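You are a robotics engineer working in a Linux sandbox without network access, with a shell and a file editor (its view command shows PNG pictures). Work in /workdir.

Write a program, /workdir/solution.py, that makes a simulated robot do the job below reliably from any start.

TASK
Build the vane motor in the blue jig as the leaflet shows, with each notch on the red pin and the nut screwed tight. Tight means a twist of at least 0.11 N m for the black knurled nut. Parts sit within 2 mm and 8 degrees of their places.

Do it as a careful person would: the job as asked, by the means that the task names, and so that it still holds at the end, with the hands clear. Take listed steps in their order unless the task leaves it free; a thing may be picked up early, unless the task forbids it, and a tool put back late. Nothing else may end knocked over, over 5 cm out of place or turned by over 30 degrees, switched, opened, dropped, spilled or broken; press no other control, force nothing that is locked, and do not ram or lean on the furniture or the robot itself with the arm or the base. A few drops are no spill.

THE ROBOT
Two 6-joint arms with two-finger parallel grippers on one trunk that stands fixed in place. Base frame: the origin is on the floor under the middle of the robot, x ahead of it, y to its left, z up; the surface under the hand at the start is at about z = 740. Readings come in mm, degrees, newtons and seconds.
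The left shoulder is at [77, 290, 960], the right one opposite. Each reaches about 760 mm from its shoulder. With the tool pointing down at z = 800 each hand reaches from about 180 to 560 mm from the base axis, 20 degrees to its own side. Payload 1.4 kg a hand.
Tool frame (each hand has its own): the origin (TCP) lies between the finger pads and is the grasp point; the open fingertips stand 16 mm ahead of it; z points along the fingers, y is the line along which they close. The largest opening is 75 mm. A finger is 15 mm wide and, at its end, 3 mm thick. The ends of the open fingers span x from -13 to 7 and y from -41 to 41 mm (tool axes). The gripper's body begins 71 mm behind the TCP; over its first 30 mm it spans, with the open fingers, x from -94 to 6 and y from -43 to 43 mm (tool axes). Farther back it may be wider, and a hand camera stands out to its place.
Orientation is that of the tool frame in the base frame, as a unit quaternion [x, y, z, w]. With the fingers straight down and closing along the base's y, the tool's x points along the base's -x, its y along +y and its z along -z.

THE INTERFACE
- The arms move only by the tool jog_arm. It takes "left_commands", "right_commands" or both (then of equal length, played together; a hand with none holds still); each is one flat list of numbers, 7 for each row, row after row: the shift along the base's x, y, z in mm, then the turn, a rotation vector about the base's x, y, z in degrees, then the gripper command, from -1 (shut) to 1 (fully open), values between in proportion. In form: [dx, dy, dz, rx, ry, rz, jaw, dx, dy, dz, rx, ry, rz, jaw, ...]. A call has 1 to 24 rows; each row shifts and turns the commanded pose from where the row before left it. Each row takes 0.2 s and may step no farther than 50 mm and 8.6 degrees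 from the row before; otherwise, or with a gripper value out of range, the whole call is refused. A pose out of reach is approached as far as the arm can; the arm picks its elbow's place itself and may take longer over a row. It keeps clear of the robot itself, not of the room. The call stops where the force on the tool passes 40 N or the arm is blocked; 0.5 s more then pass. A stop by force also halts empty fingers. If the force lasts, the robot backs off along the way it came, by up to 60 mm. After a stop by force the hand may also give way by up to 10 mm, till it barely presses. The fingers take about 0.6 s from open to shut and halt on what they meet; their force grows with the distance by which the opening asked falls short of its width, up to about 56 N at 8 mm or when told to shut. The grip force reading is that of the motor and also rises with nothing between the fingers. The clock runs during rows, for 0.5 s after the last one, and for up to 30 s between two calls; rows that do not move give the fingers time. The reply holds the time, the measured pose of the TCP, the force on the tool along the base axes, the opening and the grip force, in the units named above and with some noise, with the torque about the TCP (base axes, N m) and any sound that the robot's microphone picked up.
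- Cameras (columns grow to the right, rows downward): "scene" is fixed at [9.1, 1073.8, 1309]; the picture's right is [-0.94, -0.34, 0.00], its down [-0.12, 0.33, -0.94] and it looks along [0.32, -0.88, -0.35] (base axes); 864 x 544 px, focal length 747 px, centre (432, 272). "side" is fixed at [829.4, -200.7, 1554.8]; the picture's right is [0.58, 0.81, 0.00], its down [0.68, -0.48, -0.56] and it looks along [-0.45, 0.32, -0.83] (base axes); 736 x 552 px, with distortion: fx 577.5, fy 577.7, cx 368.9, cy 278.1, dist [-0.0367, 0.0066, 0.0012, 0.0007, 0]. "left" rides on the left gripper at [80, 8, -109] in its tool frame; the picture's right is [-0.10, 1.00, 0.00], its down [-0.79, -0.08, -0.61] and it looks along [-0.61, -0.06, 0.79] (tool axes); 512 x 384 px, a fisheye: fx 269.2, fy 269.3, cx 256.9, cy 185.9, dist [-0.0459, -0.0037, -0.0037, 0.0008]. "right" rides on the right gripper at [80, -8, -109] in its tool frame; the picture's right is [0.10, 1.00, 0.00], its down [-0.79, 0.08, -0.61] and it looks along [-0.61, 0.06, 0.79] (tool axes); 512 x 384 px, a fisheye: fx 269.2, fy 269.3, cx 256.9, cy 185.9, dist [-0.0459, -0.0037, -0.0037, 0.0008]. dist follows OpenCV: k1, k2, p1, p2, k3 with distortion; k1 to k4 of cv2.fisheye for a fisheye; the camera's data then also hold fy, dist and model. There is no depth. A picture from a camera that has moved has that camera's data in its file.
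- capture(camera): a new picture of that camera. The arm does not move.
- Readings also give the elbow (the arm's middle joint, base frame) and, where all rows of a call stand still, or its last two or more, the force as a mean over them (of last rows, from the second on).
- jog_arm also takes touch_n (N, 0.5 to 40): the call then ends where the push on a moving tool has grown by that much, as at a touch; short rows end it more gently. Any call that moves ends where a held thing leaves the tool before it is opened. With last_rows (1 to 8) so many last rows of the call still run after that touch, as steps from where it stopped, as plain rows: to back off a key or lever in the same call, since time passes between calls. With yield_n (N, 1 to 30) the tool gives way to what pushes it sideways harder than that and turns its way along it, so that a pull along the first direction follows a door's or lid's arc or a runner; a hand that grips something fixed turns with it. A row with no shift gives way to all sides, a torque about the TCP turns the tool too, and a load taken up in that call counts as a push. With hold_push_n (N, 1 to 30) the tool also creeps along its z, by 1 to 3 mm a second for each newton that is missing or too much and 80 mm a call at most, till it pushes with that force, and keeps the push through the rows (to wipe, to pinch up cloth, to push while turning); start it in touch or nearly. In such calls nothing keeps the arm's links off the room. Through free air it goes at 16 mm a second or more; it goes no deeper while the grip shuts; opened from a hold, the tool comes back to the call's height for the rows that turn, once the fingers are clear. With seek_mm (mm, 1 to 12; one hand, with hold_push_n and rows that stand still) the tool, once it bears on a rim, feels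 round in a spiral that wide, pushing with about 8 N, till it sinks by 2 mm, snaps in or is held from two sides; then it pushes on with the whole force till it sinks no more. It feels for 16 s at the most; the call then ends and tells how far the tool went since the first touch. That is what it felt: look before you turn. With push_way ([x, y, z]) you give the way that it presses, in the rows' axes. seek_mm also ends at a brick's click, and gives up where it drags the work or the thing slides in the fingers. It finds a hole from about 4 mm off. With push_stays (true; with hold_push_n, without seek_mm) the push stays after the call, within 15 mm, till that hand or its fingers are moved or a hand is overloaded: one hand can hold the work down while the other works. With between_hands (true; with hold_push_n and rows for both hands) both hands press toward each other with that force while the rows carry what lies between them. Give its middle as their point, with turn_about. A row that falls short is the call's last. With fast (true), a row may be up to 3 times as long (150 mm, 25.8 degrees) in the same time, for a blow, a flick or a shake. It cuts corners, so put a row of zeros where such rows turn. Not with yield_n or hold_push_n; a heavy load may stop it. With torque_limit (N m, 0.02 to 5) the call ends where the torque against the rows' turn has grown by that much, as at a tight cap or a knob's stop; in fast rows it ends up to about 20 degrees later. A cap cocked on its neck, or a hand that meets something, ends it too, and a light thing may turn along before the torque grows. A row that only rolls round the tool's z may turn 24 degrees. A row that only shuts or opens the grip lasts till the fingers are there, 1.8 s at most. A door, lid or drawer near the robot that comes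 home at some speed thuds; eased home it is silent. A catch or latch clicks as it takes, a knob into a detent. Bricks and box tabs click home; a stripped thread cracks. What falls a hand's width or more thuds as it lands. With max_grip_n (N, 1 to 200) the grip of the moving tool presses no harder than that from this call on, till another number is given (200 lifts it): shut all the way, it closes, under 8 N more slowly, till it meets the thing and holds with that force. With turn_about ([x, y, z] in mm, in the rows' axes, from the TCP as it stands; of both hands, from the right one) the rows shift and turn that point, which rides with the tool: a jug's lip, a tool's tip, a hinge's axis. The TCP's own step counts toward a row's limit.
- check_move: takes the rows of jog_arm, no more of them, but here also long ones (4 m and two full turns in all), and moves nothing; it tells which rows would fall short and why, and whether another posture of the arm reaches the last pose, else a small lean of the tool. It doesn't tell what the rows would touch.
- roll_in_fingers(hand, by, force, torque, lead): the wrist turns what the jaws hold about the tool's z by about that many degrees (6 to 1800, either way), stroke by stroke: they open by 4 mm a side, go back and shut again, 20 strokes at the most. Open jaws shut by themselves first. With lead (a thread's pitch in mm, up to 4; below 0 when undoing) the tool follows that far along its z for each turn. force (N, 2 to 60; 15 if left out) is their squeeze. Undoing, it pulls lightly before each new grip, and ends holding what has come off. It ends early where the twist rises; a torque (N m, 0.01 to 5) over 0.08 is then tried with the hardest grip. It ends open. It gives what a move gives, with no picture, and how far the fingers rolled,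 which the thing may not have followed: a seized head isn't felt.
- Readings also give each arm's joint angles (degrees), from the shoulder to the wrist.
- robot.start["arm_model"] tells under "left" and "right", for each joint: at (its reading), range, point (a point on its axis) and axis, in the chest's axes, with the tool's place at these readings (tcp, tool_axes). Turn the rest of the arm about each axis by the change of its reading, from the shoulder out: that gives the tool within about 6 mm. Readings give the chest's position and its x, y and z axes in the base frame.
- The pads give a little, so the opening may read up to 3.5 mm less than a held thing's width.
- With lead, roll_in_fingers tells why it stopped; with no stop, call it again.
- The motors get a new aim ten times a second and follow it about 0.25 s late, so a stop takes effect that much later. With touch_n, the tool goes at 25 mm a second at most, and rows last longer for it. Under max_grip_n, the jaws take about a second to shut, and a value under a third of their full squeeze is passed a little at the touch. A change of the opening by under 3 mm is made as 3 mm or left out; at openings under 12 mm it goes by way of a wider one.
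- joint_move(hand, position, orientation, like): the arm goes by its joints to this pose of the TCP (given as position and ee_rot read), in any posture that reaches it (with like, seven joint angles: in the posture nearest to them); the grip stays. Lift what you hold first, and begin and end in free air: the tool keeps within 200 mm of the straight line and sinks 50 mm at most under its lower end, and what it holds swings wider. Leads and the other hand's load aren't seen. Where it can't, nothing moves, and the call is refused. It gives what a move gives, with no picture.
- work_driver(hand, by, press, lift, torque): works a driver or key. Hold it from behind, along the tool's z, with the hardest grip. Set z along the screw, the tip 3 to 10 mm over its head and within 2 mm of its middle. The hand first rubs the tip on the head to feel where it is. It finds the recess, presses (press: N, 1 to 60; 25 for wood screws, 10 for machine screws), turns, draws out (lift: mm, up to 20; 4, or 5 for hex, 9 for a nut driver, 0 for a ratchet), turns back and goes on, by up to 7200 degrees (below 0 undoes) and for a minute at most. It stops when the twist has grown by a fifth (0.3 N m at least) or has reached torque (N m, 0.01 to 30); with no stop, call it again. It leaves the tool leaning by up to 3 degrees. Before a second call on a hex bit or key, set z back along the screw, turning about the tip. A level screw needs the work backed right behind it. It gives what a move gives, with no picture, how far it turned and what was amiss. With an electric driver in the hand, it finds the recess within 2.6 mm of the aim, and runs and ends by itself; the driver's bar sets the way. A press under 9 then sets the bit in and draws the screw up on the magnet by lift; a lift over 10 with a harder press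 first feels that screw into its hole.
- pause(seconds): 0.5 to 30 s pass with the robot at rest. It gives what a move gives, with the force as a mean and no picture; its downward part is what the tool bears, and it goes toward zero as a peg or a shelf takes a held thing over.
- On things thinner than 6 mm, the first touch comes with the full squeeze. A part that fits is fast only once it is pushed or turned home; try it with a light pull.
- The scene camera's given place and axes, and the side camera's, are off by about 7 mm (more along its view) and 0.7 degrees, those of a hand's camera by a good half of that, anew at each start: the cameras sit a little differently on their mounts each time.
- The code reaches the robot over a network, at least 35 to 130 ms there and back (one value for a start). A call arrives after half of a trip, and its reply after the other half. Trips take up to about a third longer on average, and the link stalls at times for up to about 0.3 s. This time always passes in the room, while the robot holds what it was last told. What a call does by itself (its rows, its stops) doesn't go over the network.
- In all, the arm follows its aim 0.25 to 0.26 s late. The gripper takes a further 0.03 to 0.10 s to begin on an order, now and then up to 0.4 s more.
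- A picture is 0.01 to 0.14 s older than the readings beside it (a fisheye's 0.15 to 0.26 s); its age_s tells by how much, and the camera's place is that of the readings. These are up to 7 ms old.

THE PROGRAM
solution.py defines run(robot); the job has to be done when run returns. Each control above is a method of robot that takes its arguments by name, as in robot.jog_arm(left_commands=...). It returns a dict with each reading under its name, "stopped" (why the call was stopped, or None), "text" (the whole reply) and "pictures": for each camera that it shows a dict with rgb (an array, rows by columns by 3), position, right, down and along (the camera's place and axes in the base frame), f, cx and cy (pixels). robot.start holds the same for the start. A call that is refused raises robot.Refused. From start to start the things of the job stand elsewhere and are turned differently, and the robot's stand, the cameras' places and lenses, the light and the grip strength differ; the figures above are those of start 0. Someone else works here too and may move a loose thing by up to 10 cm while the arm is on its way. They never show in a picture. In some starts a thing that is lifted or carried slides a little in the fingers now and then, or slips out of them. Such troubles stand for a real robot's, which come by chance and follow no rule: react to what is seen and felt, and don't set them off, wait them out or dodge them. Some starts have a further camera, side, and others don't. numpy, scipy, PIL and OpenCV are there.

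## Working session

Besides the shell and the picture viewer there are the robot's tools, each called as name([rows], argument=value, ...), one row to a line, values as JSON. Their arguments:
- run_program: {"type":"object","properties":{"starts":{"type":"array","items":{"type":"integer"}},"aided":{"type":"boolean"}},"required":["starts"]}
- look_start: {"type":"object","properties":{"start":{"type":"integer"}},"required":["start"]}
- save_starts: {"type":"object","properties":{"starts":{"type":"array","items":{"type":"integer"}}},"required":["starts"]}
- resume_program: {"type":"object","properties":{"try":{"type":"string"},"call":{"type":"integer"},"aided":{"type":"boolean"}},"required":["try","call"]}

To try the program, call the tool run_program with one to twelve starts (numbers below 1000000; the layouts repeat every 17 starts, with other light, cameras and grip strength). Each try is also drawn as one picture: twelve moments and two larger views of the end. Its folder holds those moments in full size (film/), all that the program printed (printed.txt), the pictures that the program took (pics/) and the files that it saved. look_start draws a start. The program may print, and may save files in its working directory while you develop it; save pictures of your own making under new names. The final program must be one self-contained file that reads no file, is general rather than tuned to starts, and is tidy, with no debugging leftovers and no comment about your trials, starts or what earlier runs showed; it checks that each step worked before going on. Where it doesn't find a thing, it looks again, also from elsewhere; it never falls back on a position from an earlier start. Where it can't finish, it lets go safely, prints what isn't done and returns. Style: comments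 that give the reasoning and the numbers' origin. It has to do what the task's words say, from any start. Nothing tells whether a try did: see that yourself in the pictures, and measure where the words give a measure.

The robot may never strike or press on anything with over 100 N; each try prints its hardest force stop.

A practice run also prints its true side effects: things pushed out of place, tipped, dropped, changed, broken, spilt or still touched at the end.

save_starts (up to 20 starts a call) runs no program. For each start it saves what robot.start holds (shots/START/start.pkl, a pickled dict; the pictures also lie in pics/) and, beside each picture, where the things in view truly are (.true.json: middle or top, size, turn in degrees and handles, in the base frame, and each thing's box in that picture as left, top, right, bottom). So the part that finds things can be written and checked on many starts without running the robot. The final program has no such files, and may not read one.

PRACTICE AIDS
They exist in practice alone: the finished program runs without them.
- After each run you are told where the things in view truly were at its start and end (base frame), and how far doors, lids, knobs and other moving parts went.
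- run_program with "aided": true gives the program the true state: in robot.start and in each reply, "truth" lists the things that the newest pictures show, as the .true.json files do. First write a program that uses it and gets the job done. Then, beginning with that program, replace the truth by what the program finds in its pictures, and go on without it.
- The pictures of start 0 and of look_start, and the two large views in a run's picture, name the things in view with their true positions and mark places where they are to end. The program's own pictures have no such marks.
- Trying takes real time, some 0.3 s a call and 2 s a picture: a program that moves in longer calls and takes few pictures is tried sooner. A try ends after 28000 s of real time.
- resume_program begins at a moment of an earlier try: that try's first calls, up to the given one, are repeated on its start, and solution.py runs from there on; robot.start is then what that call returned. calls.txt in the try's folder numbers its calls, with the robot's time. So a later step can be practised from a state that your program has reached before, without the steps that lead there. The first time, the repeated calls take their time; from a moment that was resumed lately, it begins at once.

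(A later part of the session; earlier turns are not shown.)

resume_program(try="064_start350", call=305, aided=true)

```text
start 350: the program ran to its end; ended at 545 s after 2 calls; force stops 0; side effects: none; picture: runs/067_start350/film.png
truly, at the start (base frame, mm): ball bearing middle [366.0, -233.0, 744.0], turned 49.0 degrees; bronze end plate middle [357.0, 114.0, 745.0], turned -83.0 degrees; ball bearing middle [585.0, -80.0, 744.0], turned -138.0 degrees; bronze end plate middle [562.0, 148.0, 745.0], turned 40.0 degrees; dark motor cylinder middle [421.0, -5.0, 752.0], turned -96.0 degrees; slotted rotor middle [561.0, -187.0, 778.0], turned -176.0 degrees; fibre vane middle [442.0, -122.0, 755.0], turned -81.0 degrees; fibre vane middle [408.0, -127.0, 755.0], turned -81.0 degrees; fibre vane middle [375.0, -133.0, 755.0], turned -81.0 degrees; fibre vane middle [341.0, -138.0, 755.0], turned -81.0 degrees; black knurled nut middle [312.0, -35.0, 748.0], turned -88.0 degrees; nylon parts holder middle [420.0, -125.0, 756.0], turned 99.0 degrees; blue tray middle [420.0, 472.0, 771.0], turned -90.0 degrees; wooden bar holder middle [603.0, 472.0, 768.0], turned -90.0 degrees; fine P400 sanding disc middle [590.0, 273.0, 761.0], turned 115.0 degrees; leaflet middle [732.0, -59.0, 873.0], turned -90.0 degrees
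truly, at the end (base frame, mm): bronze end plate middle [500.0, 0.0, 769.0], turned -90.0 degrees; ball bearing middle [585.0, -80.0, 744.0], turned -138.0 degrees; bronze end plate middle [562.0, 148.0, 745.0], turned 40.0 degrees; dark motor cylinder middle [500.0, 0.0, 786.0], turned -90.0 degrees; slotted rotor middle [500.0, 0.0, 786.0], turned -91.0 degrees; fibre vane middle [441.0, -122.0, 755.0], turned -81.0 degrees; fibre vane middle [500.0, -14.0, 785.0], turned 88.0 degrees; fibre vane middle [486.0, 0.0, 785.0], turned -1.0 degrees; black knurled nut middle [312.0, -35.0, 748.0], turned -88.0 degrees; nylon parts holder middle [420.0, -126.0, 756.0], turned 99.0 degrees; leaflet middle [732.0, -59.0, 873.0], turned -90.0 degrees; fine P400 sanding disc middle [590.0, 273.0, 761.0], turned 115.0 degrees; yellow-taped bundle middle [185.0, -580.0, 758.0], turned -179.0 degrees; red-taped bundle middle [115.0, -580.0, 758.0], turned -180.0 degrees; medium P240 sanding disc middle [735.0, 269.0, 761.0], turned 95.0 degrees; blue-taped bundle middle [45.0, -580.0, 758.0], turned 179.0 degrees
[516.0, 2.5, 820.1] 3.6 5.2 [([515.0, 0.0, 798.0], -1.0, 0)] None
[516.1, 2.6, 820.1] 11.7 0.0 [([515.0, 0.0, 785.0], -1.0, 0)] None
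```

```bash
cd /workdir && ls runs | tail -8; for r in 065_start350 066_start350 067_start350; do echo == $r; tail -5 runs/$r/printed.txt | cut -c1-300; tail -4 runs/$r/calls.txt | cut -c1-200; done; sed -n 300,310p runs/064_start350/calls.txt | cut -c1-220
```

```text
063_start354
063_start355
063_start356
064_start346
064_start350
065_start350
066_start350
067_start350
== 065_start350
[515.3, 3.1, 818.8] 3.6 5.8 [([514.0, 0.0, 796.0], -1.0, 0)] None
[516.1, 2.4, 820.5] 11.7 0.1 [([517.0, 0.0, 785.0], 2.0, 0)] None
304 541.8 s jog_arm
305 541.9 s capture
306 543.3 s jog_arm
307 544.9 s jog_arm
== 066_start350
[[1.745840535, -0.123558479, 5.299407091, -0.2576679440203762, -0.5447990967397648, 0.11393620990009402, -1.0], [0.0, 0.0, 0.0, 0.0, 0.0, 0.0, -1.0], [0.0, 0.0, 0.0, 0.0, 0.0, 0.0, -1.0], [0.0, 0.0, 0.0, 0.0, 0.0, 0.0, -1.0]] [[0.622272106, 0.381344643, 0.765401615, -0.002057491442314786, -0.0059540
[516.0, 2.5, 820.1] 3.6 5.2 [([515.0, 0.0, 798.0], -1.0, 0)] None
[515.6, 2.0, 820.2] 11.7 0.0 [([515.0, 0.0, 785.0], -1.0, 0)] None
[513.3, 2.8, 840.1] 11.7 0.0 [([515.0, 0.0, 785.0], -1.0, 0)] None
305 541.9 s capture
306 543.4 s jog_arm
307 545.2 s jog_arm
308 547.0 s jog_arm
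== 067_start350
[516.0, 2.5, 820.1] 3.6 5.2 [([515.0, 0.0, 798.0], -1.0, 0)] None
[516.1, 2.6, 820.1] 11.7 0.0 [([515.0, 0.0, 785.0], -1.0, 0)] None
304 541.8 s jog_arm
305 541.9 s capture
306 543.4 s jog_arm
307 545.0 s jog_arm
300 537.6 s pause
301 537.7 s capture
302 539.5 s jog_arm
303 539.5 s capture
304 541.8 s jog_arm
305 541.9 s capture
306 543.5 s jog_arm
307 545.1 s jog_arm
308 546.9 s jog_arm
309 548.7 s jog_arm
310 549.0 s capture
```

```bash
cd /workdir && cat src/c_arm.py | grep -v "# DEBUG"
```

```text
# ---------------------------------------------------------------- the arms

JOINTS = [0, 1, 3, 4, 5, 6]  # of the seven that the robot lists, one is fixed
SHOULDER, ELBOW, WRIST = 1, 2, [3, 4, 5]
# How far friction lets each joint trail its aim, measured by small steps; each arm refines it.
TRAIL = np.radians([0.25, 0.75, 0.6, 0.45, 0.5, 0.35])
# A pulse of one row moves a wrist joint once it passes the trail, then by 1 / 2.3 of the rest.
PULSE_GAIN = 2.3
STIFFNESS = np.array([80, 80, 80, 40, 10, 10]) * 1000.0  # N mm per radian, from the force readings
SAFE = TABLE + 100  # the tallest thing, the finished motor, stands 88 mm high
# The robot lets no corner of the fingers, the gripper or the camera come nearer
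# than x = 160 under z = 860, where its own beam is, nor within 70 mm of the
# axis of the arm's own shoulder (found with check_move).
BEAM_X, BEAM_Z, MAST = 160 + 6, 860 + 8, 70 + 25
# An arm's unknown errors, in this order, and how large each tends to be.
OFFSET, SAG, BASE, EYE = slice(0, 6), slice(6, 12), slice(12, 15), slice(15, 21)
ERROR_SIZES = np.r_[np.radians([2.5] * 6), np.radians([0.01, 0.3, 0.3, 0.6, 0.6, 0.01]) / 100,
                    [8, 5, 5], spread(4, 0.4)]


def hand_corners(opening):
    """The corners of fingers, body and camera in the tool frame, as columns; the four of the tips come first."""
    fingers = [(x, opening / 2 + y, z) for x, y, z in (
        (7, 4, 16), (-6, 4, 16), (7, 18, -35), (-60, 18, -35), (10, 27, -50), (-98, 27, -50))]
    fixed = [(-96, 43, -88), (104, 18, -118), (95, 18, -97)]
    return np.array([[x, side * y, z, 1] for x, y, z in fingers + fixed for side in (1, -1)]).T


class Kinematics:
    """Where one arm's tool is for given joint readings, as the motors have it and in truth."""

    def __init__(self, start, hand):
        self.hand, self.side = hand, 1 if hand == 'left' else -1
        model, camera = start['arm_model'][hand], start['pictures'][hand]
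        chest = pose(start['chest position'], squared(start['chest axes']))
        self.zero = np.radians(model['at'])[JOINTS]
        self.limits = np.radians(model['range'])[JOINTS].T
        self.pivots = carry(chest, model['point'])[JOINTS]
        axes = np.array(model['axis'])[JOINTS] @ chest[:3, :3].T
        self.axes = axes / np.linalg.norm(axes, axis=1)[:, None]
        self.home = chest @ pose(model['tcp'], squared(model['tool_axes']))
        self.mount = inverse(self.home) @ pose(
            camera['position'], squared([camera['right'], camera['down'], camera['along']]))
        self.errors = np.zeros(len(ERROR_SIZES))
        self.bend = 29  # the least for the elbow: a straighter arm creeps, and reads forces that are not there
        self.span = 75  # the opening that its moves leave room for

    def chain(self, joints):
        """The tool's pose by the model, and its twist for a unit turn of each joint."""
        turns, pivots = rotation(self.axes * (joints - self.zero)[..., None]), self.pivots[..., None]
        links = pose((pivots - turns @ pivots)[..., 0], turns)
        frames = np.stack(list(itertools.accumulate(np.moveaxis(links, -3, 0), np.matmul)), -3)
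        tool = frames[..., -1, :, :] @ self.home
        axes = frames[..., :3, :3] @ self.axes[..., None]
        arms = (frames[..., :3, :3] @ pivots)[..., 0] + frames[..., :3, 3] - tool[..., None, :3, 3]
        return tool, np.concatenate([skew(arms) @ axes, axes], -2)[..., 0].swapaxes(-1, -2)

    def solve(self, frame, joints):
        """Joint angles for a pose, starting from the given ones, and whether they reach it."""
        weight = np.array([1, 1, 1, 200, 200, 200])
        for _ in range(16):
            tool, slopes = self.chain(joints)
            error, slopes = (gap(tool, frame) * weight)[..., None], slopes.swapaxes(-1, -2) * weight
            size = np.linalg.norm(error, axis=-2, keepdims=True)
            if size.max() < 0.02:
                break
            normal = slopes @ slopes.swapaxes(-1, -2) + np.eye(6) * np.minimum(100, 5 * size)
            step = np.linalg.solve(normal, slopes @ error)[..., 0]
            step *= 0.6 / np.maximum(0.6, np.abs(step).max(-1, keepdims=True))
            joints = np.clip(joints + step, *self.limits)
        return joints, size[..., 0, 0] < 0.02

    def levers(self, joints):
        """The lever of the hand's weight about each joint; the weight sits 100 mm behind the TCP."""
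        tool, slopes = self.chain(joints)
        return -(slopes[..., :3, :] + 100 * skew(tool[..., :3, 2]) @ slopes[..., 3:, :])[..., 2, :]

    def true_joints(self, joints):
        joints = joints + self.errors[OFFSET]
        return joints + self.errors[SAG] * self.levers(joints)

    def truly(self, joints):
        return pose(self.errors[BASE]) @ self.chain(self.true_joints(joints))[0]

    def eye(self):
        """The camera in the tool frame."""
        return moved(self.mount, self.errors[EYE])

    def joints_for(self, frames, span=None):
        """The readings at which the tool is truly at these poses, and the degrees left to any limit.

        Those are -inf where a pose is out of reach.
        """
        way = frames[..., :2, 3] - self.pivots[0, :2]
        azimuth = np.degrees(np.arctan2(way[..., 1], way[..., 0]))
        roll = wrapped(heading(frames) - azimuth)
        guess = np.stack(np.broadcast_arrays(-self.side * azimuth, 40, 75, 60, 90, self.side * roll), -1)
        joints, reached = self.solve(pose(-self.errors[BASE]) @ frames, np.radians(guess))
        joints = joints - self.errors[SAG] * self.levers(joints) - self.errors[OFFSET]
        low = np.maximum(self.limits[0], np.radians([-180, -180, self.bend, -180, 0, -180]))
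        room = np.degrees(np.minimum(joints - low, self.limits[1] - joints).min(-1))
        x, y, z, _ = np.moveaxis(self.chain(joints)[0] @ hand_corners(span or self.span), -2, 0)
        clear = ((x > BEAM_X) | (z > BEAM_Z)) & (np.hypot(x - self.pivots[0, 0], y - self.pivots[0, 1]) > MAST)
        return joints, np.where(reached & clear.all(-1), room, -np.inf)

    def hidden(self, frames, thing):
        """The share of a thing's top that the beam's edge (x = 157, z = 850 in pictures) hides from the camera."""
        x, _, z = np.moveaxis((frames @ self.mount)[..., :3, 3], -1, 0)
        middle, radius = carry(thing.frame, UP * thing.shape.high[2]), thing.shape.radius + 5
        shadow = 157 + (157 - x) * (850 - middle[2]) / np.maximum(z - 850, 1)
        return ramp(shadow, middle[0] - radius, middle[0] + radius)

    def reaching(self, frame):
        """The readings for a pose; if it is too far the wrist leans in, if too near the hand moves out."""
        joints, room = self.joints_for(frame)
        if room > 1:
            return joints
        way = np.r_[frame[:2, 3] - self.pivots[0, :2], 0]
        axis = np.cross(way, UP) / np.linalg.norm(way)
        changes = [change for size in np.r_[0.5:6:0.5, 6:45:3] for change in (
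            np.r_[0, 0, 0, np.radians(size) * axis], [2 * size, 0, 0, 0, 0, 0],
            np.r_[0, 0, 0, np.radians(size) * UP], np.r_[0, 0, 0, np.radians(-size) * UP])]
        joints, room = self.joints_for(moved(frame, np.array(changes)))
        if room.max() <= 1:
            raise Trouble(f'the {self.hand} arm cannot reach {frame[:3, 3].round()}')
        return joints[np.argmax(room > 1)]

    def straight(self, start, goal):
        """Joint waypoints, 20 mm apart, of the straight way between two poses."""
        twist = gap(start, goal)
        count = int(np.linalg.norm(twist[:3]) / 20) + 1
        return [self.reaching(moved(start, twist * (k + 1) / count)) for k in range(count)]


class Arm(Kinematics):
    """Moves one arm. Every move is laid out in joint angles, because friction acts joint by joint."""

    def __init__(self, robot, hand):
        super().__init__(robot.start, hand)
        self.robot, self.rows = robot, []
        self.aim, self.jaw, self.load = self.zero.copy(), 1.0, 0.0
        self.bias, self.trail = np.zeros(6), TRAIL.copy()  # bias: against unmodelled weight
        self.breakaway = TRAIL[WRIST]
        self.adrift = False  # after a stop, until the robot's command is known again
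        self.refused = []    # joint aims that the robot would not go to
        self.note(robot.start)

    def note(self, reply):
        """Keeps the readings of a reply: the angles, good to 0.06 degrees, refined by the pose."""
        self.reply = reply
        listed = np.radians(reply[self.hand + '_joint angles'])[JOINTS]
        read = pose(reply[self.hand + '_position'], Rotation.from_quat(reply[self.hand + '_ee_rot']).as_matrix())
        tool, slopes = self.chain(listed)
        weight = np.radians(0.06) / spread(0.15, 0.06)
        error, slopes = gap(tool, read) * weight, slopes * weight[:, None]
        self.joints = listed + np.linalg.solve(slopes.T @ slopes + np.eye(6), slopes.T @ error)
        self.opening = reply[self.hand + '_grip_width']

    def tool(self):
        return self.truly(self.joints)

    def slopes_at(self, point):
        """The twist of a point of the tool for a unit turn of each joint."""
        tool, slopes = self.chain(self.true_joints(self.joints))
        return lever(tool[:3, :3] @ point) @ slopes

    def resting(self, joints):
        """The aims that hold the joints there, midway in their friction, with the load in the hand."""
        return joints + self.bias + self.load * self.chain(joints)[1][..., 2, :] / STIFFNESS

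    def queue(self, aims):
        """Adds rows that take the command through these joint aims; a step over the limits is split."""
        for aim in np.clip(aims, *self.limits):
            whole = gap(self.chain(self.aim)[0], self.chain(aim)[0])
            count = int(max(np.linalg.norm(whole[:3]) / 48, np.degrees(np.linalg.norm(whole[3:])) / 8.3)) + 1
            frames = self.chain(np.linspace(self.aim, aim, count + 1))[0]
            self.rows += [[*step[:3], *np.degrees(step[3:]), self.jaw]
                          for step in gap(frames[:-1], frames[1:]).round(9)]
            self.aim = aim

    def order(self, control, **arguments):
        """Calls one of the robot's controls; returns why it fell short, if it did."""
        try:
            self.note(control(**arguments))
            why = self.reply['stopped'] or 'out of reach' * ('out of reach' in self.reply['text'])
        except self.robot.Refused as refusal:
            why = str(refusal)
        if why:
            self.refused += [self.aim] * (why == 'out of reach')
            self.aim, self.adrift = self.joints.copy(), True
        return why

    def play(self, **options):
        """Sends the queued rows. A stop is trouble, except that under a torque limit it is returned."""
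        rows, self.rows, why = self.rows, [], ''
        while rows and not why:
            commands = {self.hand + '_commands': np.ravel(rows[:24]).tolist()}
            rows, why = rows[24:], self.order(self.robot.jog_arm, **commands, **options)
        if why and 'torque_limit' in options:
            return why
        if self.adrift:
            self.regain()
        if why:
            raise (Lost if 'left the tool' in why else Trouble)(f'the {self.hand} arm fell short: {why}')
        return ''

    def regain(self):
        """After a stop the robot's command is unknown; a joint move to the present pose sets it anew."""
        self.aim, self.adrift = self.joints.copy(), False
        self.order(self.robot.joint_move, hand=self.hand, position=self.reply[self.hand + '_position'],
                   orientation=self.reply[self.hand + '_ee_rot'], like=self.reply[self.hand + '_joint angles'])

    def glide(self, path, speed):
        """Queues a ride through joint aims at up to speed (mm/s; 4 mm count as a degree of the tool).

        It always ends at 30 mm/s, so that the joints always trail alike when they stop.
        """
        path = np.array([self.aim, *path])
        twists = (self.chain((path[1:] + path[:-1]) / 2)[1] @ np.diff(path, axis=0)[..., None])[..., 0]
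        shifts, turns = np.linalg.norm(twists.reshape(-1, 2, 3), axis=2).T
        marks = np.r_[0, np.cumsum(np.maximum(shifts, 4 * np.degrees(turns)) + 1e-3)]
        for count in itertools.count(1):
            row = np.arange(count)
            pace = np.minimum(np.minimum(12 + 10 * row, 6 + 7 * row[::-1]), 0.2 * speed)
            if pace.sum() >= marks[-1]:
                break
        at = np.cumsum(pace) / pace.sum() * marks[-1]
        self.queue(np.stack([np.interp(at, marks, column) for column in path.T], 1))

    def follow(self, path, speed=160, free=True, **options):
        """Goes through joint waypoints, each aim leading by what its joint trails.

        free: nothing is touched, so a joint that was running at the end shows by its miss
        how far off its lead is.
        """
        path = np.array([self.joints, *path])
        steps = np.diff(path, axis=0)
        lead = self.trail * np.tanh(3 * steps / self.trail)
        self.queue([self.resting(path[0]) + lead[0]])
        self.glide(self.resting(path[1:]) + lead, speed)
        self.queue([self.aim] * 2)
        stop = self.play(**options)
        if free and np.linalg.norm(gap(self.truly(path[-1]), self.tool())[:3]) > 12:  # far more than friction explains
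            return self.regain()
        miss = np.clip(path[-1] - self.joints, -0.01, 0.01) * (free & (np.abs(steps[-1]) > 1.2 * self.trail))
        self.bias += 0.2 * miss
        self.trail = np.clip(self.trail + 0.2 * miss * np.sign(steps[-1]), 0.5 * TRAIL, 2 * TRAIL)
        if np.abs(self.bias).max() > np.radians(1):  # more than weight explains: the command is not as reckoned
            self.bias = np.zeros(6)
            self.regain()
        return stop

    def line(self, goal, speed=80, free=True):
        """Moves the tool straight to a pose."""
        self.follow(self.straight(self.tool(), goal), speed, free)

    def drop_in(self, goal):
        """Comes down onto a pose anew from 10 mm above: a short, direct move would end in a jump."""
        for rise in (10, 0):
            self.follow([self.reaching(raised(goal, rise))], 60)

    def touch_down(self, goal):
        """Goes down to a pose and beyond, and tells whether something stopped the tool.

        A free move ends at most 4 mm high. The last aim, 14 mm beyond, presses with 6 N.
        """
        for depth in (8, 14):
            self.line(raised(goal, -depth), 30, False)
            if self.tool()[2, 3] > goal[2, 3] - depth + 4.5:
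                return True
        return False

    def travel(self, goal, hang=0.0):
        """Goes up to the safe height, across by the joints and down. hang: of a load, under the tips."""
        level = SAFE + 18 + hang
        start = self.tool()
        if apart(start, goal) < 20 and np.linalg.norm(gap(start, goal)[3:]) < 0.15:
            return self.line(goal, 120)
        over = raised(goal, max(0, level - goal[2, 3]))
        path = self.straight(start, raised(start, max(0, level - start[2, 3])))
        for joints in np.linspace(path[-1], self.reaching(over), 9)[1:]:
            between = self.truly(joints)
            path.append(self.reaching(raised(between, max(0, level - between[2, 3]))))
        self.follow(path + self.straight(over, goal) * int(over[2, 3] > goal[2, 3]))

    def peck(self, goal, point, depth, lift, free=True):
        """Brings a point of the tool down onto its goal, aiming depth (mm) beyond it.

        Friction makes a slow push end in a jump of millimetres, but a short pulse moves a
        wrist joint by tenths. So the wrist aims the point (after a lift, if it rests on something)
        and then the shoulder alone comes down. Each millimetre of depth presses with 0.4 N.
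        """
        slopes, used = self.slopes_at(point), [SHOULDER, *WRIST]
        error = gap(self.tool() @ pose(point), goal @ pose(point))
        step, start = np.zeros(6), self.joints
        step[used] = np.linalg.solve(slopes[[0, 1, 2, 5]][:, used], error[[0, 1, 2, 5]])
        taps = np.clip(step[WRIST], -0.025, 0.025)
        down = np.eye(6)[SHOULDER] * -np.sign(slopes[2, SHOULDER])
        high = self.resting(start) - lift * down * (self.trail + np.radians(0.8))
        self.queue([high] * (2 if lift else 1))
        high[WRIST] += taps
        pulse = high.copy()
        pulse[WRIST] += self.breakaway * np.tanh(taps / 0.0007) + (PULSE_GAIN - 1) * taps
        low = high.copy()
        low[SHOULDER] = (self.resting(start) + step + down * (self.trail + depth / abs(slopes[2, SHOULDER])))[SHOULDER]
        self.queue([pulse, high, (high + low) / 2, low, low, low])
        self.play()
        # What a free tap fell short by shows how much of the pulse went into breaking away.
        short = (taps - (self.joints - start)[WRIST]) * np.sign(taps) * (free & (np.abs(taps) > 0.001))
        self.breakaway = np.clip(self.breakaway + np.clip(0.7 * short, -0.003, 0.003), 0.002, 0.03)

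    def set_jaw(self, opening):
        """Sets the opening for the next rows; the 75 mm span the command's range in proportion."""
        self.jaw = opening / 37.5 - 1

    def grip(self, opening):
        """Queues taking the strain off the joints, so that nothing jumps, and then moving the fingers."""
        self.queue([self.resting(self.joints)] * 2)
        self.set_jaw(opening)
        self.queue([self.aim] * 2)

    def capture(self):
        return Picture(self, self.robot.capture(camera=self.hand)['pictures'][self.hand])

    def look(self):
        """A picture taken at rest. A stretched arm creeps on for a while, and its pictures lag by degrees."""
        picture = self.capture()
        for _ in range(4 if np.degrees(self.joints[ELBOW]) < 50 else 0):
            if self.order(self.robot.pause, seconds=0.5):
                self.regain()
            earlier, picture = picture, self.capture()
            if picture.drift(earlier) < 0.5:
                break
        return picture
```

```bash
cd /workdir && cat runs/063_start346/printed.txt | head -20; ls runs/063_start346 runs/063_start346/film; grep -n "" runs/063_start346/calls.txt | sed -n 1,200p | awk '{printf "%s %s %s | ", $1,$2,$4} END {print ""}' | cut -c1-2500
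```

```text
Trying again, because the bearing does not lie home.
Trying again, because the bearing is not where it was.
Not done: fit the bearing, fit the lower plate, fit the rotor, fit the cylinder, fit the vane, fit the vane, fit the vane, fit the vane, fit the upper plate, fit the bearing, fit the nut, tighten the nut. Stopped because the bearing is not in sight.
runs/063_start346:
calls.txt
film
film.png
pics
printed.txt
solution.py

runs/063_start346/film:
00_0s.png
01_11s.png
02_37s.png
03_52s.png
04_102s.png
05_115s.png
06_142s.png
07_160s.png
08_193s.png
09_215s.png
10_258s.png
11_281s.png
1:1 3.4 jog_arm | 2:2 5.8 jog_arm | 3:3 5.9 capture | 4:4 8.5 jog_arm | 5:5 8.6 capture | 6:6 11.0 jog_arm | 7:7 11.0 capture | 8:8 13.5 jog_arm | 9:9 13.5 capture | 10:10 20.0 jog_arm | 11:11 20.1 capture | 12:12 23.4 jog_arm | 13:13 23.4 capture | 14:14 27.5 jog_arm | 15:15 27.5 capture | 16:16 32.4 jog_arm | 17:17 32.5 capture | 18:18 37.1 jog_arm | 19:19 39.9 jog_arm | 20:20 40.0 capture | 21:21 42.6 jog_arm | 22:22 42.6 capture | 23:23 45.0 jog_arm | 24:24 45.1 capture | 25:25 47.5 jog_arm | 26:26 47.6 capture | 27:27 52.5 jog_arm | 28:28 52.5 capture | 29:29 53.6 pause | 30:30 53.6 capture | 31:31 56.9 jog_arm | 32:32 57.0 capture | 33:33 59.7 jog_arm | 34:34 59.7 capture | 35:35 60.8 pause | 36:36 60.9 capture | 37:37 62.0 pause | 38:38 62.0 capture | 39:39 65.7 jog_arm | 40:40 65.8 capture | 41:41 66.9 pause | 42:42 67.0 capture | 43:43 101.7 jog_arm | 44:44 107.1 jog_arm | 45:45 108.1 jog_arm | 46:46 108.2 capture | 47:47 109.2 pause | 48:48 109.3 capture | 49:49 112.7 jog_arm | 50:50 112.7 capture | 51:51 115.0 jog_arm | 52:52 115.0 capture | 53:53 117.0 jog_arm | 54:54 118.5 jog_arm | 55:55 120.2 jog_arm | 56:56 120.2 capture | 57:57 124.3 jog_arm | 58:58 125.0 joint_move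 | 59:59 126.6 jog_arm | 60:60 128.4 jog_arm | 61:61 130.0 jog_arm | 62:62 130.2 capture | 63:63 133.7 jog_arm | 64:64 133.7 capture | 65:65 137.3 jog_arm | 66:66 137.4 capture | 67:67 141.7 jog_arm | 68:68 141.7 capture | 69:69 146.0 jog_arm | 70:70 146.2 capture | 71:71 149.8 jog_arm | 72:72 149.8 capture | 73:73 150.9 pause | 74:74 151.0 capture | 75:75 153.3 jog_arm | 76:76 160.0 jog_arm | 77:77 162.6 jog_arm | 78:78 162.6 capture | 79:79 164.9 jog_arm | 80:80 167.0 jog_arm | 81:81 167.1 capture | 82:82 171.7 jog_arm | 83:83 171.7 capture | 84:84 176.4 jog_arm | 85:85 176.4 capture | 86:86 177.5 pause | 87:87 177.5 capture | 88:88 183.2 jog_arm | 89:89 188.5 jog_arm | 90:90 188.5 capture | 91:91 189.6 pause | 92:92 189.7 capture | 93:93 192.3 jog_arm | 94:94 192.3 capture | 95:95 193.4 pause | 96:96 193.4 capture | 97:97 196.1 jog_arm | 98:98 196.1 capture | 99:99 197.2 pause | 100:100 197.3 capture | 101:101 204.1 jog_arm | 102:102 207.1 jog_arm | 103:103 207.1 capture | 104:104 209.7 jog_arm | 105:105 209.8 capture | 106:106 212.2 jog_arm | 107:107 212.2 capture | 108:108 214.9 jog_arm | 109:109 214.9 capture | 110:110 221.2 jog_arm | 111:111 224.0 jog_arm | 112:112 224.1 capture | 113:113 226.7 jog_arm | 114:114 226.7 capture | 115:115 229.1 jog_arm | 116:116 229.2 captur
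```

```bash
cd /workdir && grep -v "# DEBUG" src/g_job.py | sed -n 1,250p
```

```text
# ---------------------------------------------------------------- taking a thing and seating it



SIGHT = rotation([0, -np.arctan2(80, 125), 0])  # tool axes, turned so that z runs from the camera to the fingertips


class Hole:
    """Where round the believed place the way in may lie, given the spots that were tried in vain."""

    SPOTS = np.stack(np.meshgrid(*[np.arange(-3, 3.1, 0.25)] * 2), -1).reshape(-1, 2)

    def __init__(self, play):
        self.play, self.chance = play, np.exp(-0.5 * (self.SPOTS ** 2).sum(1))

    def missed(self, spot):
        self.chance *= 1 - 0.6 * np.exp(-0.5 * (((self.SPOTS - spot) / self.play) ** 2).sum(1))

    def likeliest(self):
        return self.SPOTS[self.chance.argmax()]


class Hand:
    """One arm's dealings with one thing."""

    def __init__(self, bench, way):
        self.bench, self.way, self.arm, self.thing = bench, way, way.arm, way.thing
        self.shape, self.part = way.grips.shape, way.grips.part
        self.held = self.gripped = inverse(way.hold)  # the thing in the tool frame: now, and at the grip
        self.jig = bench.calibration.jig  # as this hand's newest picture shows it
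        self.seat, self.touched, self.blind = way.seat, False, False
        self.place = inverse(self.jig) @ way.seat.frame

    def holding(self):
        """The pads give, so the opening reads up to 3.5 mm under the width."""
        return self.arm.jaw == -1 and max(1.5, self.part.width - 4.5) < self.arm.opening < self.part.width + 2

    def hover(self):
        """Looks down on the thing from the safe height, or from aside if the robot's beam is in the way."""
        arm, frame = self.arm, self.thing.frame
        self.bench.call(arm)
        arm.set_jaw(self.part.span)
        view = raised(frame @ self.way.hold, max(30, SAFE - frame[2, 3] - self.part.tips))
        self.blind = max(arm.hidden(tool, self.thing) for tool in (view, frame @ self.way.hold)) > 0.6
        if self.blind:
            view = min(self.bench.views_of(arm, frame, 8), key=lambda other: np.linalg.norm(gap(view, other)[3:]))
        arm.travel(view)
        if not self.bench.check_round(self.thing, arm.look()):
            self.thing.balked.append(heading(arm.tool()))
            raise Lost(f'the {self.shape.name} is not where it was')

    def look_closely(self):
        """Fits the thing again from just above, where the arm has the errors that it will have at the grip."""
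        before, picture = self.thing.frame, self.arm.look()
        there = self.bench.check(self.thing, picture, 10)
        if self.thing.strayed and self.shape in (NUT, UPTURNED[NUT]):
            self.bench.check_nut(self.thing, picture)
        if self.thing.shape is not self.shape or abs(yaw_of(inverse(before) @ self.thing.frame)) > 20:
            raise Trouble(f'the {self.shape.name} is turned otherwise than it seemed from above')
        if not there:
            raise Lost(f'the {self.shape.name} is not where it was')

    def feel_bench(self):
        """Finds a small thing's distance: it lies where the line of sight meets the bench that the tips touch."""
        arm = self.arm
        if arm.touch_down(raised(self.thing.frame @ self.way.hold, -self.part.tips)):
            picture = arm.look()
            level = min(carry(picture.tool, picture.fingers.corners(side))[:, 2].min() for side in (1, -1))
            sight = self.thing.frame[:3, 3] - picture.camera[:3, 3]
            guess = pose(sight * (level - self.thing.frame[2, 3]) / sight[2]) @ self.thing.frame
            fit = best_fit(self.shape, search(self.shape, guess, picture, 4, 0.8) + [guess], picture,
                           spread([3, 3, 0.1], 0.3), blockers=self.bench.things(self.thing))
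            if self.blind:
                self.thing.frame[2, 3] = level
            elif fit.support > 0.5:
                self.bench.update(self.thing, fit.frame)

    def close_in(self):
        """Brings the open fingers round the thing, until they stand well for the grip.

        The fingers centre the thing between them, and the picture tells where it sits along
        them. But a thin part needs the right height, and a vane needs the right corner.
        """
        arm, part, goal = self.arm, self.part, self.thing.frame @ self.way.hold
        thin = part.top - part.tips < 8
        allowed = np.array([1.2, 2.5, 3.0] if self.shape is VANE else [2.0, 2.5, 1.2 if thin else 2.5])
        for attempt in range(7):
            miss = gap(goal, arm.tool())
            along = miss[:3] @ upright(0, 0, 0, heading(arm.tool()))[:3, :3] + 1.5 * UP * (self.shape is VANE)
            if (np.abs(along) < allowed * (1 + attempt / 5)).all():
                return
            if attempt > 0 and along[2] > 6:
                break
            if np.abs(along[:2]).max() < 4 and abs(along[2]) < allowed[2]:
                arm.peck(goal, TIPS.mean(0), 0, False)
            else:
                arm.drop_in(goal)
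        self.thing.balked.append(heading(goal))
        raise Trouble(f'the fingers do not get round the {self.shape.name}')

    def take(self):
        arm, part, hold = self.arm, self.part, self.way.hold
        arm.span = part.span
        arm.set_jaw(part.wide)
        arm.travel(raised(self.thing.frame @ hold, part.top - part.tips + 11))
        if not self.blind:
            self.look_closely()
        if part.needs_feeling(self.thing):
            self.feel_bench()
            arm.drop_in(self.thing.frame @ hold)
        else:
            arm.line(self.thing.frame @ hold, 50)
        self.close_in()
        arm.grip(0)
        arm.play(max_grip_n=200)
        picture = arm.look()
        if not self.holding():
            self.thing.balked.append(heading(picture.tool))
            raise Lost(f'the fingers shut without the {self.shape.name}')
        if self.thing.slot is not None:
            self.bench.check(self.thing, picture, 4)
        self.gripped = inverse(picture.tool) @ self.thing.frame
        if self.shape is VANE:  # measured: a slanting look puts it too far off, by 1 mm at a lean of 30 degrees
            self.gripped = pose(SIGHT[:, 2] * -self.way.lean / 30) @ self.gripped
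        self.gripped[1, 3] = 0
        shifts = () if self.shape.on_side else (-3, -1.5, 1.5, 3)  # on its side, a thing fits too poorly to choose
        self.see_held(picture, [(pose(SIGHT[:, 0] * x), 0.05) for x in shifts], 0)
        if self.shape in PLATES:
            frame = picture.tool @ self.held
            self.held = inverse(picture.tool) @ to_notch(frame, picture, frame)
        self.gripped = self.held
        self.thing.slot, self.thing.balked, arm.load, arm.span = None, [], part.weight, 75

    def see_held(self, picture, changes, strictness):
        """Measures how the thing sits in the fingers: as at the grip, or after one of the changes.

        The smaller the thing, the less one picture tells about its distance, so there each fit
        keeps to its guess. A change has to earn its handicap in support, and each millimetre
        by which a guess needs correcting counts against it by the strictness.
        """
        if not self.holding():
            raise Lost(f'the {self.shape.name} is not in the fingers')
        doubt, axes = spread([1.2, 0.5, self.part.width / 100], [1, 1.5, 1.5]), picture.tool[:3, :3] @ SIGHT
        self.held, least, samples = self.gripped, 0, 0
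        for change, handicap in [(np.eye(4), 0), *changes] * (self.shape.name != 'vane'):  # a vane hardly shows
            guess = picture.tool @ change @ self.gripped
            fit = Fit(self.shape, guess, [picture], doubt, axes)
            samples = samples or fit.count + 5  # a guess gains nothing by hiding the edges that speak against it
            correction = abs(gap(guess, fit.frame)[:3] @ axes[:, 0])
            merit = min(fit.support, fit.found.sum() / samples) - handicap - strictness * correction
            if merit > least and fit.support > 0.5:
                self.held, least = inverse(picture.tool) @ fit.frame, merit
            if handicap == 0 and merit > 0.75:
                break

    def see_jig(self, picture, span=0):
        """Fits the jig, so that the arm's remaining errors drop out of the place of the seat."""
        blockers = self.bench.stack(self.jig) + [Thing(self.shape, picture.tool @ self.held)] * self.holding()
        guesses = [self.jig] + (search(JIG, self.jig, picture, span, 1.5) if span else [])
        fit = best_fit(JIG, guesses, picture, spread(3, 0.7), blockers=blockers, reach=6)
        if fit.support > 0.5:
            self.jig = fit.frame
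        if self.shape is VANE:  # the rotor's square has 0.8 mm and 4 degrees of play in its socket
            rotor = self.bench.built[2]
            blockers = [thing for thing in blockers if thing.shape is not ROTOR]
            play = spread([0.7, 0.7, 0.3], [0.2, 0.2, 4])
            fit = Fit(ROTOR, self.jig @ rotor.frame, [picture], play, blockers=blockers)
            if fit.support > 0.6 and fit.count > 60:  # where the fingers hide more of it, the fit wanders
                frame = inverse(self.jig) @ fit.frame
                turned = wrapped(yaw_of(frame), 90)
                yaw = yaw_of(frame) - turned + np.clip(turned, -4, 4)
                frame = upright(*np.clip(frame[:2, 3], -0.8, 0.8), rotor.frame[2, 3], yaw)
                self.place, rotor.frame = frame @ inverse(rotor.frame) @ self.place, frame

    def see(self, span=0):
        """The thing may slide toward the fingertips, and once it has met something, swing between the pads."""
        picture, middle = self.arm.look(), pose(TIPS.mean(0))
        slides = [(pose(UP * slide), 0.05) for slide in (2, 4, 6)]
        swings = [(moved(middle, np.radians([0, 0, 0, 0, swing, 0])) @ inverse(middle), 0.15)
                  for swing in (-20, -12, -6, 6, 12, 20) if self.touched]
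        self.see_held(picture, slides + swings, 0.2)
        self.see_jig(picture, span)
        drift = self.way.hold @ self.held
        if tilt_of(drift) > 10 or (self.part.period and abs(yaw_of(drift)) > 15):
            raise Trouble(f'the {self.shape.name} sits askew in the fingers')

    def target(self, rise, spot=(0, 0)):
        """The tool's pose that holds the thing this far over its seat."""
        return self.jig @ raised(self.place, rise) @ pose((*spot, 0)) @ inverse(self.held)

    def miss(self):
        """How far the thing is from its seat, as a twist in the seat's axes."""
        return gap(np.eye(4), inverse(self.jig @ self.place) @ self.arm.tool() @ self.held)

    def approach(self):
        """Looks from well over the jig, and comes down to the gate; the aim is set right before anything is near."""
        arm, seat = self.arm, self.seat
        arm.travel(self.target(seat.clear + 16), self.part.tips)
        self.see(8)
        arm.follow([arm.reaching(self.target(rise)) for rise in sorted({seat.gate + 5, seat.clear + 5})[::-1]], 60)
        self.see()

    def press(self, ledge):
        """Follows the thing down for as long as it sinks, and returns the height at which it stops."""
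        while max(0.5, self.seat.aim + 2.5) < (rise := self.miss()[2]) < ledge - 1:
            ledge = rise
            self.arm.line(self.target(max(rise - 14, self.seat.aim)), 40, False)
        return rise

    def insert(self):
        """Pecks at the gate until the thing goes in, and so on at every later ledge, until it is seated."""
        arm, seat = self.arm, self.seat
        self.approach()
        ledge, hole, blocked = seat.gate, Hole(seat.play), False
        for attempt in range(24):
            miss, spot = self.miss(), hole.likeliest()
            leaning = np.degrees(np.hypot(*miss[3:5])) > (3 if self.shape is VANE else 1.5) + attempt / 8
            askew = leaning or np.hypot(*(miss[:2] - spot)) > 3.5  # beyond what the wrist alone can put right
            if miss[2] > seat.gate + 11:  # it has come down on the end of the thread
                self.approach()
                continue
            if askew:
                arm.drop_in(self.target(ledge + 4, spot))
            else:
                lift = blocked or miss[2] < ledge + 1.5
                arm.peck(self.target(ledge, spot), self.held[:3, 3], min(8, ledge - seat.aim), lift)
                self.touched = True
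                if (rise := self.press(ledge)) < ledge - 2.5:
                    ledge, hole = rise, Hole(seat.play)
            blocked = not askew
            self.see()
            # The fingers may be what stops it: a thing that stays a little high, but right
            # over its seat, is let go in the end, and the look afterward decides.
            miss = self.miss()
            if miss[2] < seat.loose + 1.5 * (attempt > 5 and np.hypot(*miss[:2]) < 0.8):
                return
            if blocked:
                hole.missed(miss[:2])
        raise Trouble(f'the {self.shape.name} does not go in')

    def sink(self):
        """Takes a vane on down its slot as far as the fingers have room, and taps it against the inner end.

        Nothing else guides it that way: the shoulder's arc carries it up to 3 mm as it goes down, and
        so may a long fall, or a hard squeeze that is suddenly let off. The end lies 0.5 mm from its
        place; aiming 2 mm inward makes up for the picture's error, and presses with less than 1 N.
        """
        arm, obstacles = self.arm, self.bench.obstacles(self.thing)

        def room(rise):
```

```bash
cd /workdir && grep -v "# DEBUG" src/e_plan.py
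```

```text
# ---------------------------------------------------------------- planning the grips

class Part:
    """How a shape is held.

    width: across the fingers. tips: how far the fingertips stay over its foot. top: where the
    gripped wall ends. period: the turn after which it is the same again (0 if it is round).
    weight: in N, from its size and its metal. yaw: of the first grip.
    """

    def __init__(self, width, tips, top, period, weight, yaw=0):
        self.width, self.tips, self.top, self.period, self.weight, self.yaw = width, tips, top, period, weight, yaw
        self.wide, self.ajar = min(75, width + max(14, tips / 1.5)), width + 8  # the openings to take it and to let go
        self.span = self.wide if yaw else 75

    def needs_feeling(self, thing):
        """Whether the thing stands on the bare bench, too small for its size in a picture to tell its distance."""
        return max(self.width, self.top) < 30 and thing.slot is None and thing.frame[2, 3] < TABLE + 10


PARTS = {
    BEARING: Part(28, 3.5, 8, 0, 0.3),
    CYLINDER: Part(58, 12, 24, 360, 2),
    VANE: Part(4, 17, 23, 180, 0),
    FLAT: Part(10, 0, 4, 180, 0),
    ROTOR: Part(39.4, 35, 49.5, 90, 2.2),
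    FALLEN: Part(39.4, 11, 39.4, 360, 2.2),
    PROPPED: Part(39.4, 14, 46, 360, 2.2),
    NUT: Part(26.8, 7, 16, 0, 0.4),
    LYING: Part(26.8, 6, 26.8, 360, 0.4),
    UPTURNED[NUT]: Part(26.8, 2.5, 10, 0, 0.4),
    **{plate: Part(58, 3, 10, 360, 2) for plate in PLATES},
    **{ON_RIM[plate]: Part(58, 22, 58, 360, 2) for plate in PLATES},
    **{UPTURNED[plate]: Part(58, 3, 10, 0, 2) for plate in PLATES},
}
# Where the hand has no room across a fallen rotor, it fetches it by the body's end faces, over the shaft.
ENDWISE = Part(23.3, 30, 39.4, 360, 2.2, 90)
LEANS = (-24, -16, -8, 0, 8, 16, 24, 30, 36)  # beyond these the camera comes down among the parts
FALLEN_LEANS = (-36, -33, -30, -20, 0, 12, 24, 36)  # a swing that rights a thing has to begin far back
FLAT_LEANS = (*LEANS, 48)  # for so low a thing only the opposite swing has room, from 48 to -38
YAW_STEP = 6


class Seat:
    """Where a thing is to go, with some heights over that place.

    clear: its foot passes over all that is near. gate: it meets the first close fit.
    loose: it may be let go. aim: the hand makes for this; 4 mm too deep press it down with 2 N.
    play: how far it can be off at the gate, along its x and y.
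    """

    def __init__(self, frame, clear=0.0, gate=0.0, loose=1.5, aim=-4.0, play=(0.6, 0.6)):
        self.frame, self.clear, self.gate, self.loose, self.aim, self.play = frame, clear, gate, loose, aim, play

    def at(self, frame):
        return Seat(frame, self.clear, self.gate, self.loose, self.aim, self.play)


class Way:
    """One move of a thing: one of its grips, and the seat, turned the way that the thing arrives."""

    def __init__(self, thing, grips, grip, seat, cost=0.0, taking=0.0):
        self.thing, self.grips, self.grip, self.seat = thing, grips, grip, seat
        self.cost, self.taking = cost, taking  # of the whole move, and of taking the thing
        self.arm, self.lean, _ = grips.kinds[grip[0]]
        self.hold = grips.holds[grip]  # the tool in the thing's frame


class Grips:
    """All the ways to hold one shape: a row for each arm and lean, a column for each yaw."""

    def __init__(self, arms, shape, part=None):
        self.shape, self.part, self.fallen = shape, part or PARTS[shape], isinstance(shape, Fallen)
        self.step = 180 if shape is VANE or shape.on_side else YAW_STEP
        # A round thing touches each finger along one upright line. A leaning finger reaches
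        # lowest with its front corner, so that line is brought nearer to it. A flat vane can
        # be held by either corner, which keeps the fingers away from the rotor's shaft, and
        # so can the rotor's flat faces, which keeps them away from the robot's beam.
        flat = (3, -3, 6, -5) if shape is VANE else (1, 8, -7) if part is ENDWISE else ()
        # A lying vane is nipped near the end that is to go up, or the hand would meet the bench.
        leans, slope = (FLAT_LEANS, -1 / 9) if shape is FLAT else (FALLEN_LEANS if self.fallen else LEANS, 1 / 12)
        self.kinds = [(arm, lean, across) for arm in arms for lean in leans for across in flat or (1 + slope * lean,)]
        self.holds = np.array([[self.hold(yaw, lean, across) for yaw in range(self.part.yaw, 360, self.step)]
                               for _, lean, across in self.kinds])

    def hold(self, yaw, lean, across):
        """across: where the thing's axis crosses the fingertips' edge, along the tool's x."""
        axes = tool_axes(yaw, lean)
        x, y, z = axes @ [across, 0, 16]
        return pose([-x, -y, self.part.tips - (z if self.shape is VANE else (TIPS @ axes[2]).min())], axes)

    def costs(self, frame, rises, opening, obstacles):
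        """How awkward each grip is with the thing there and at these heights over it; inf if it can't be."""
        foot = raised(frame, rises[0])
        far = np.linalg.norm(obstacles[:, :2] - foot[:2, 3], axis=1)
        above = obstacles[:, 2] - foot[2, 3] - self.part.tips + 6 * (self.shape is VANE)
        # Near the tips the fingers are slim; the hand spreads out only higher up.
        near = (above > 0.1) & (far < np.minimum(opening / 2 + 35 + 3 * above, 200))
        near = np.r_[obstacles[far < 200 if self.fallen else near], [[0, 0, 0]]]
        table = []
        for (arm, lean, across), holds in zip(self.kinds, self.holds):
            joints, room = arm.joints_for(np.array([raised(frame, rise) @ holds for rise in rises]), self.part.span)
            elbow = np.degrees(joints[..., ELBOW])  # the straighter, the more the arm creeps and jumps
            cost = (ramp(elbow, 55, 35) + 2 * ramp(elbow, 35, 20) + ramp(room, 10, 3)).max(0)
            cost += abs(lean - 1) / 20 + 1.5 * ramp(lean, -8, -24) + 0.4 * (abs(across) > 4)
            cost += 6 * sum((np.abs(joints - aim).max(-1) < 0.25).any(0) for aim in arm.refused)
            for rise in (0, SAFE - frame[2, 3]):
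                cost += 6 * arm.hidden(raised(frame, rise) @ holds, Thing(self.shape, frame))
            cost[room.min(0) < 3] = np.inf
            cost[(foot @ holds @ hand_corners(opening)[:, 4:])[:, 2].min(1) < TABLE + 6] = np.inf  # all but the tips
            for k in np.flatnonzero(np.isfinite(cost)):
                points = carry(inverse(foot @ holds[k]), near)
                clear = min(Fingers(width).clearance(points) for width in (opening, self.part.width))
                x, y, z = points.T
                in_sight = (x > 30) & (np.abs(y) < 20) & (16 - z > 1.56 * (x - 15))  # between camera and tips
                cost[k] += 3 * ramp(clear, 6, 1.5) + 4 * ramp(in_sight.sum(), 20, 80) if clear > 1.5 else np.inf
            table.append(cost)
        return np.array(table)

    def taking(self, thing, obstacles):
        """The costs of taking the thing; the fingers should not come down where they have failed before."""
        frame, local = thing.frame, carry(inverse(thing.frame), obstacles)
        covered = (self.shape.covers(local, -1) & (local[:, 2] > self.shape.high[2] + 3)).any()
        low = frame[2, 3] < TABLE + 10
        lowest = -self.part.tips * self.part.needs_feeling(thing)  # the fingers feel for the bench beside it
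        again = sum(np.abs(wrapped(heading(frame @ self.holds) - yaw, 180)) < 30 for yaw in thing.balked)
        return self.costs(frame, (lowest, 20), self.part.wide, obstacles) + 10 * covered * low + 4 * again

    def putting(self, seat, obstacles):
        costs = self.costs(seat.frame, (max(1.5, seat.loose - 2.5), seat.clear + 6), self.part.ajar, obstacles)
        if self.shape in UPTURNED.values():  # the fingers stay level, and the second swing begins with the same grip
            costs[:, 1:] = np.inf
            if costs.min() < np.inf:
                costs += self.taking(Thing(self.shape, seat.frame @ inverse(self.shape.swung)), obstacles)
        return costs

    def longest_turn(self, frame, rises, opening, obstacles):
        """The grip from which the hand can turn farthest clockwise round the thing, and how far."""
        easy = self.costs(frame, rises, opening, obstacles) < 2.5
        easy &= np.array([lean >= 0 for _, lean, _ in self.kinds])[:, None]
        runs = np.array([[np.argmin(np.roll(row[::-1], k + 1)) for k in range(len(row))] for row in easy])
        return np.unravel_index(runs.argmax(), runs.shape), (runs.max() - 1) * self.step

    def turns(self):
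        """The shifts of the columns that leave the thing as it is."""
        return range(0, 360 // self.step, max(1, self.part.period // self.step))

    def best_way(self, thing, seat, taking, putting, turns):
        """The cheapest way by two tables of costs, with the seat turned by one of the given shifts."""
        total = np.array([taking + np.roll(putting, -turn, 1) for turn in turns])
        turn, kind, yaw = np.unravel_index(total.argmin(), total.shape)
        seat = seat.at(seat.frame @ upright(0, 0, 0, turns[turn] * self.step))
        return Way(thing, self, (kind, yaw), seat, total.min(), taking[kind, yaw])

    def onward(self, stopping, putting):
        """For each turn of a thing at a stop, the cost of the cheapest way on from there."""
        putting = np.min([np.roll(putting, -turn, 1) for turn in self.turns()], axis=0)
        return [(np.roll(stopping, -turn, 1) + putting).min() for turn in range(360 // self.step)]

    def by_way_of(self, thing, stop, taking, stopping, onward):
        """The first leg of the cheapest way that sets the thing down at a stop and takes it anew.

        The second move counts as much as a cost of 3.
        """
        ways = [self.best_way(thing, stop, taking, stopping, [turn]) for turn in range(len(onward))]
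        for way, cost in zip(ways, onward):
            way.cost += cost + 3
        return min(ways, key=lambda way: way.cost)
```

```bash
cd /workdir && grep -n "DEBUG" src/g_job.py | grep -i "way\|lean" | cut -c1-260; grep -h "^==" runs/062_start33*/printed.txt | head -20 | cut -c1-160
```

```text
156:            if handicap == 0 or merit > least and fit.support > 0.5: print('   held', fit.count, round(fit.support, 2), report(gap(self.gripped, inverse(picture.tool) @ fit.frame)), 'total', report(gap(inverse(self.way.hold), inverse(picture.tool) @ fit.fr
513:            print('==', shape.name + ' off its foot' * isinstance(shape, Fallen), 'call', LOG.base + len(LOG.log), way.arm.hand, way.grips.kinds[way.grip[0]][1:], 'endwise' * (way.grips.part is ENDWISE), 'cost', round(way.cost, 1), 'at', way.thing.frame[:2
```

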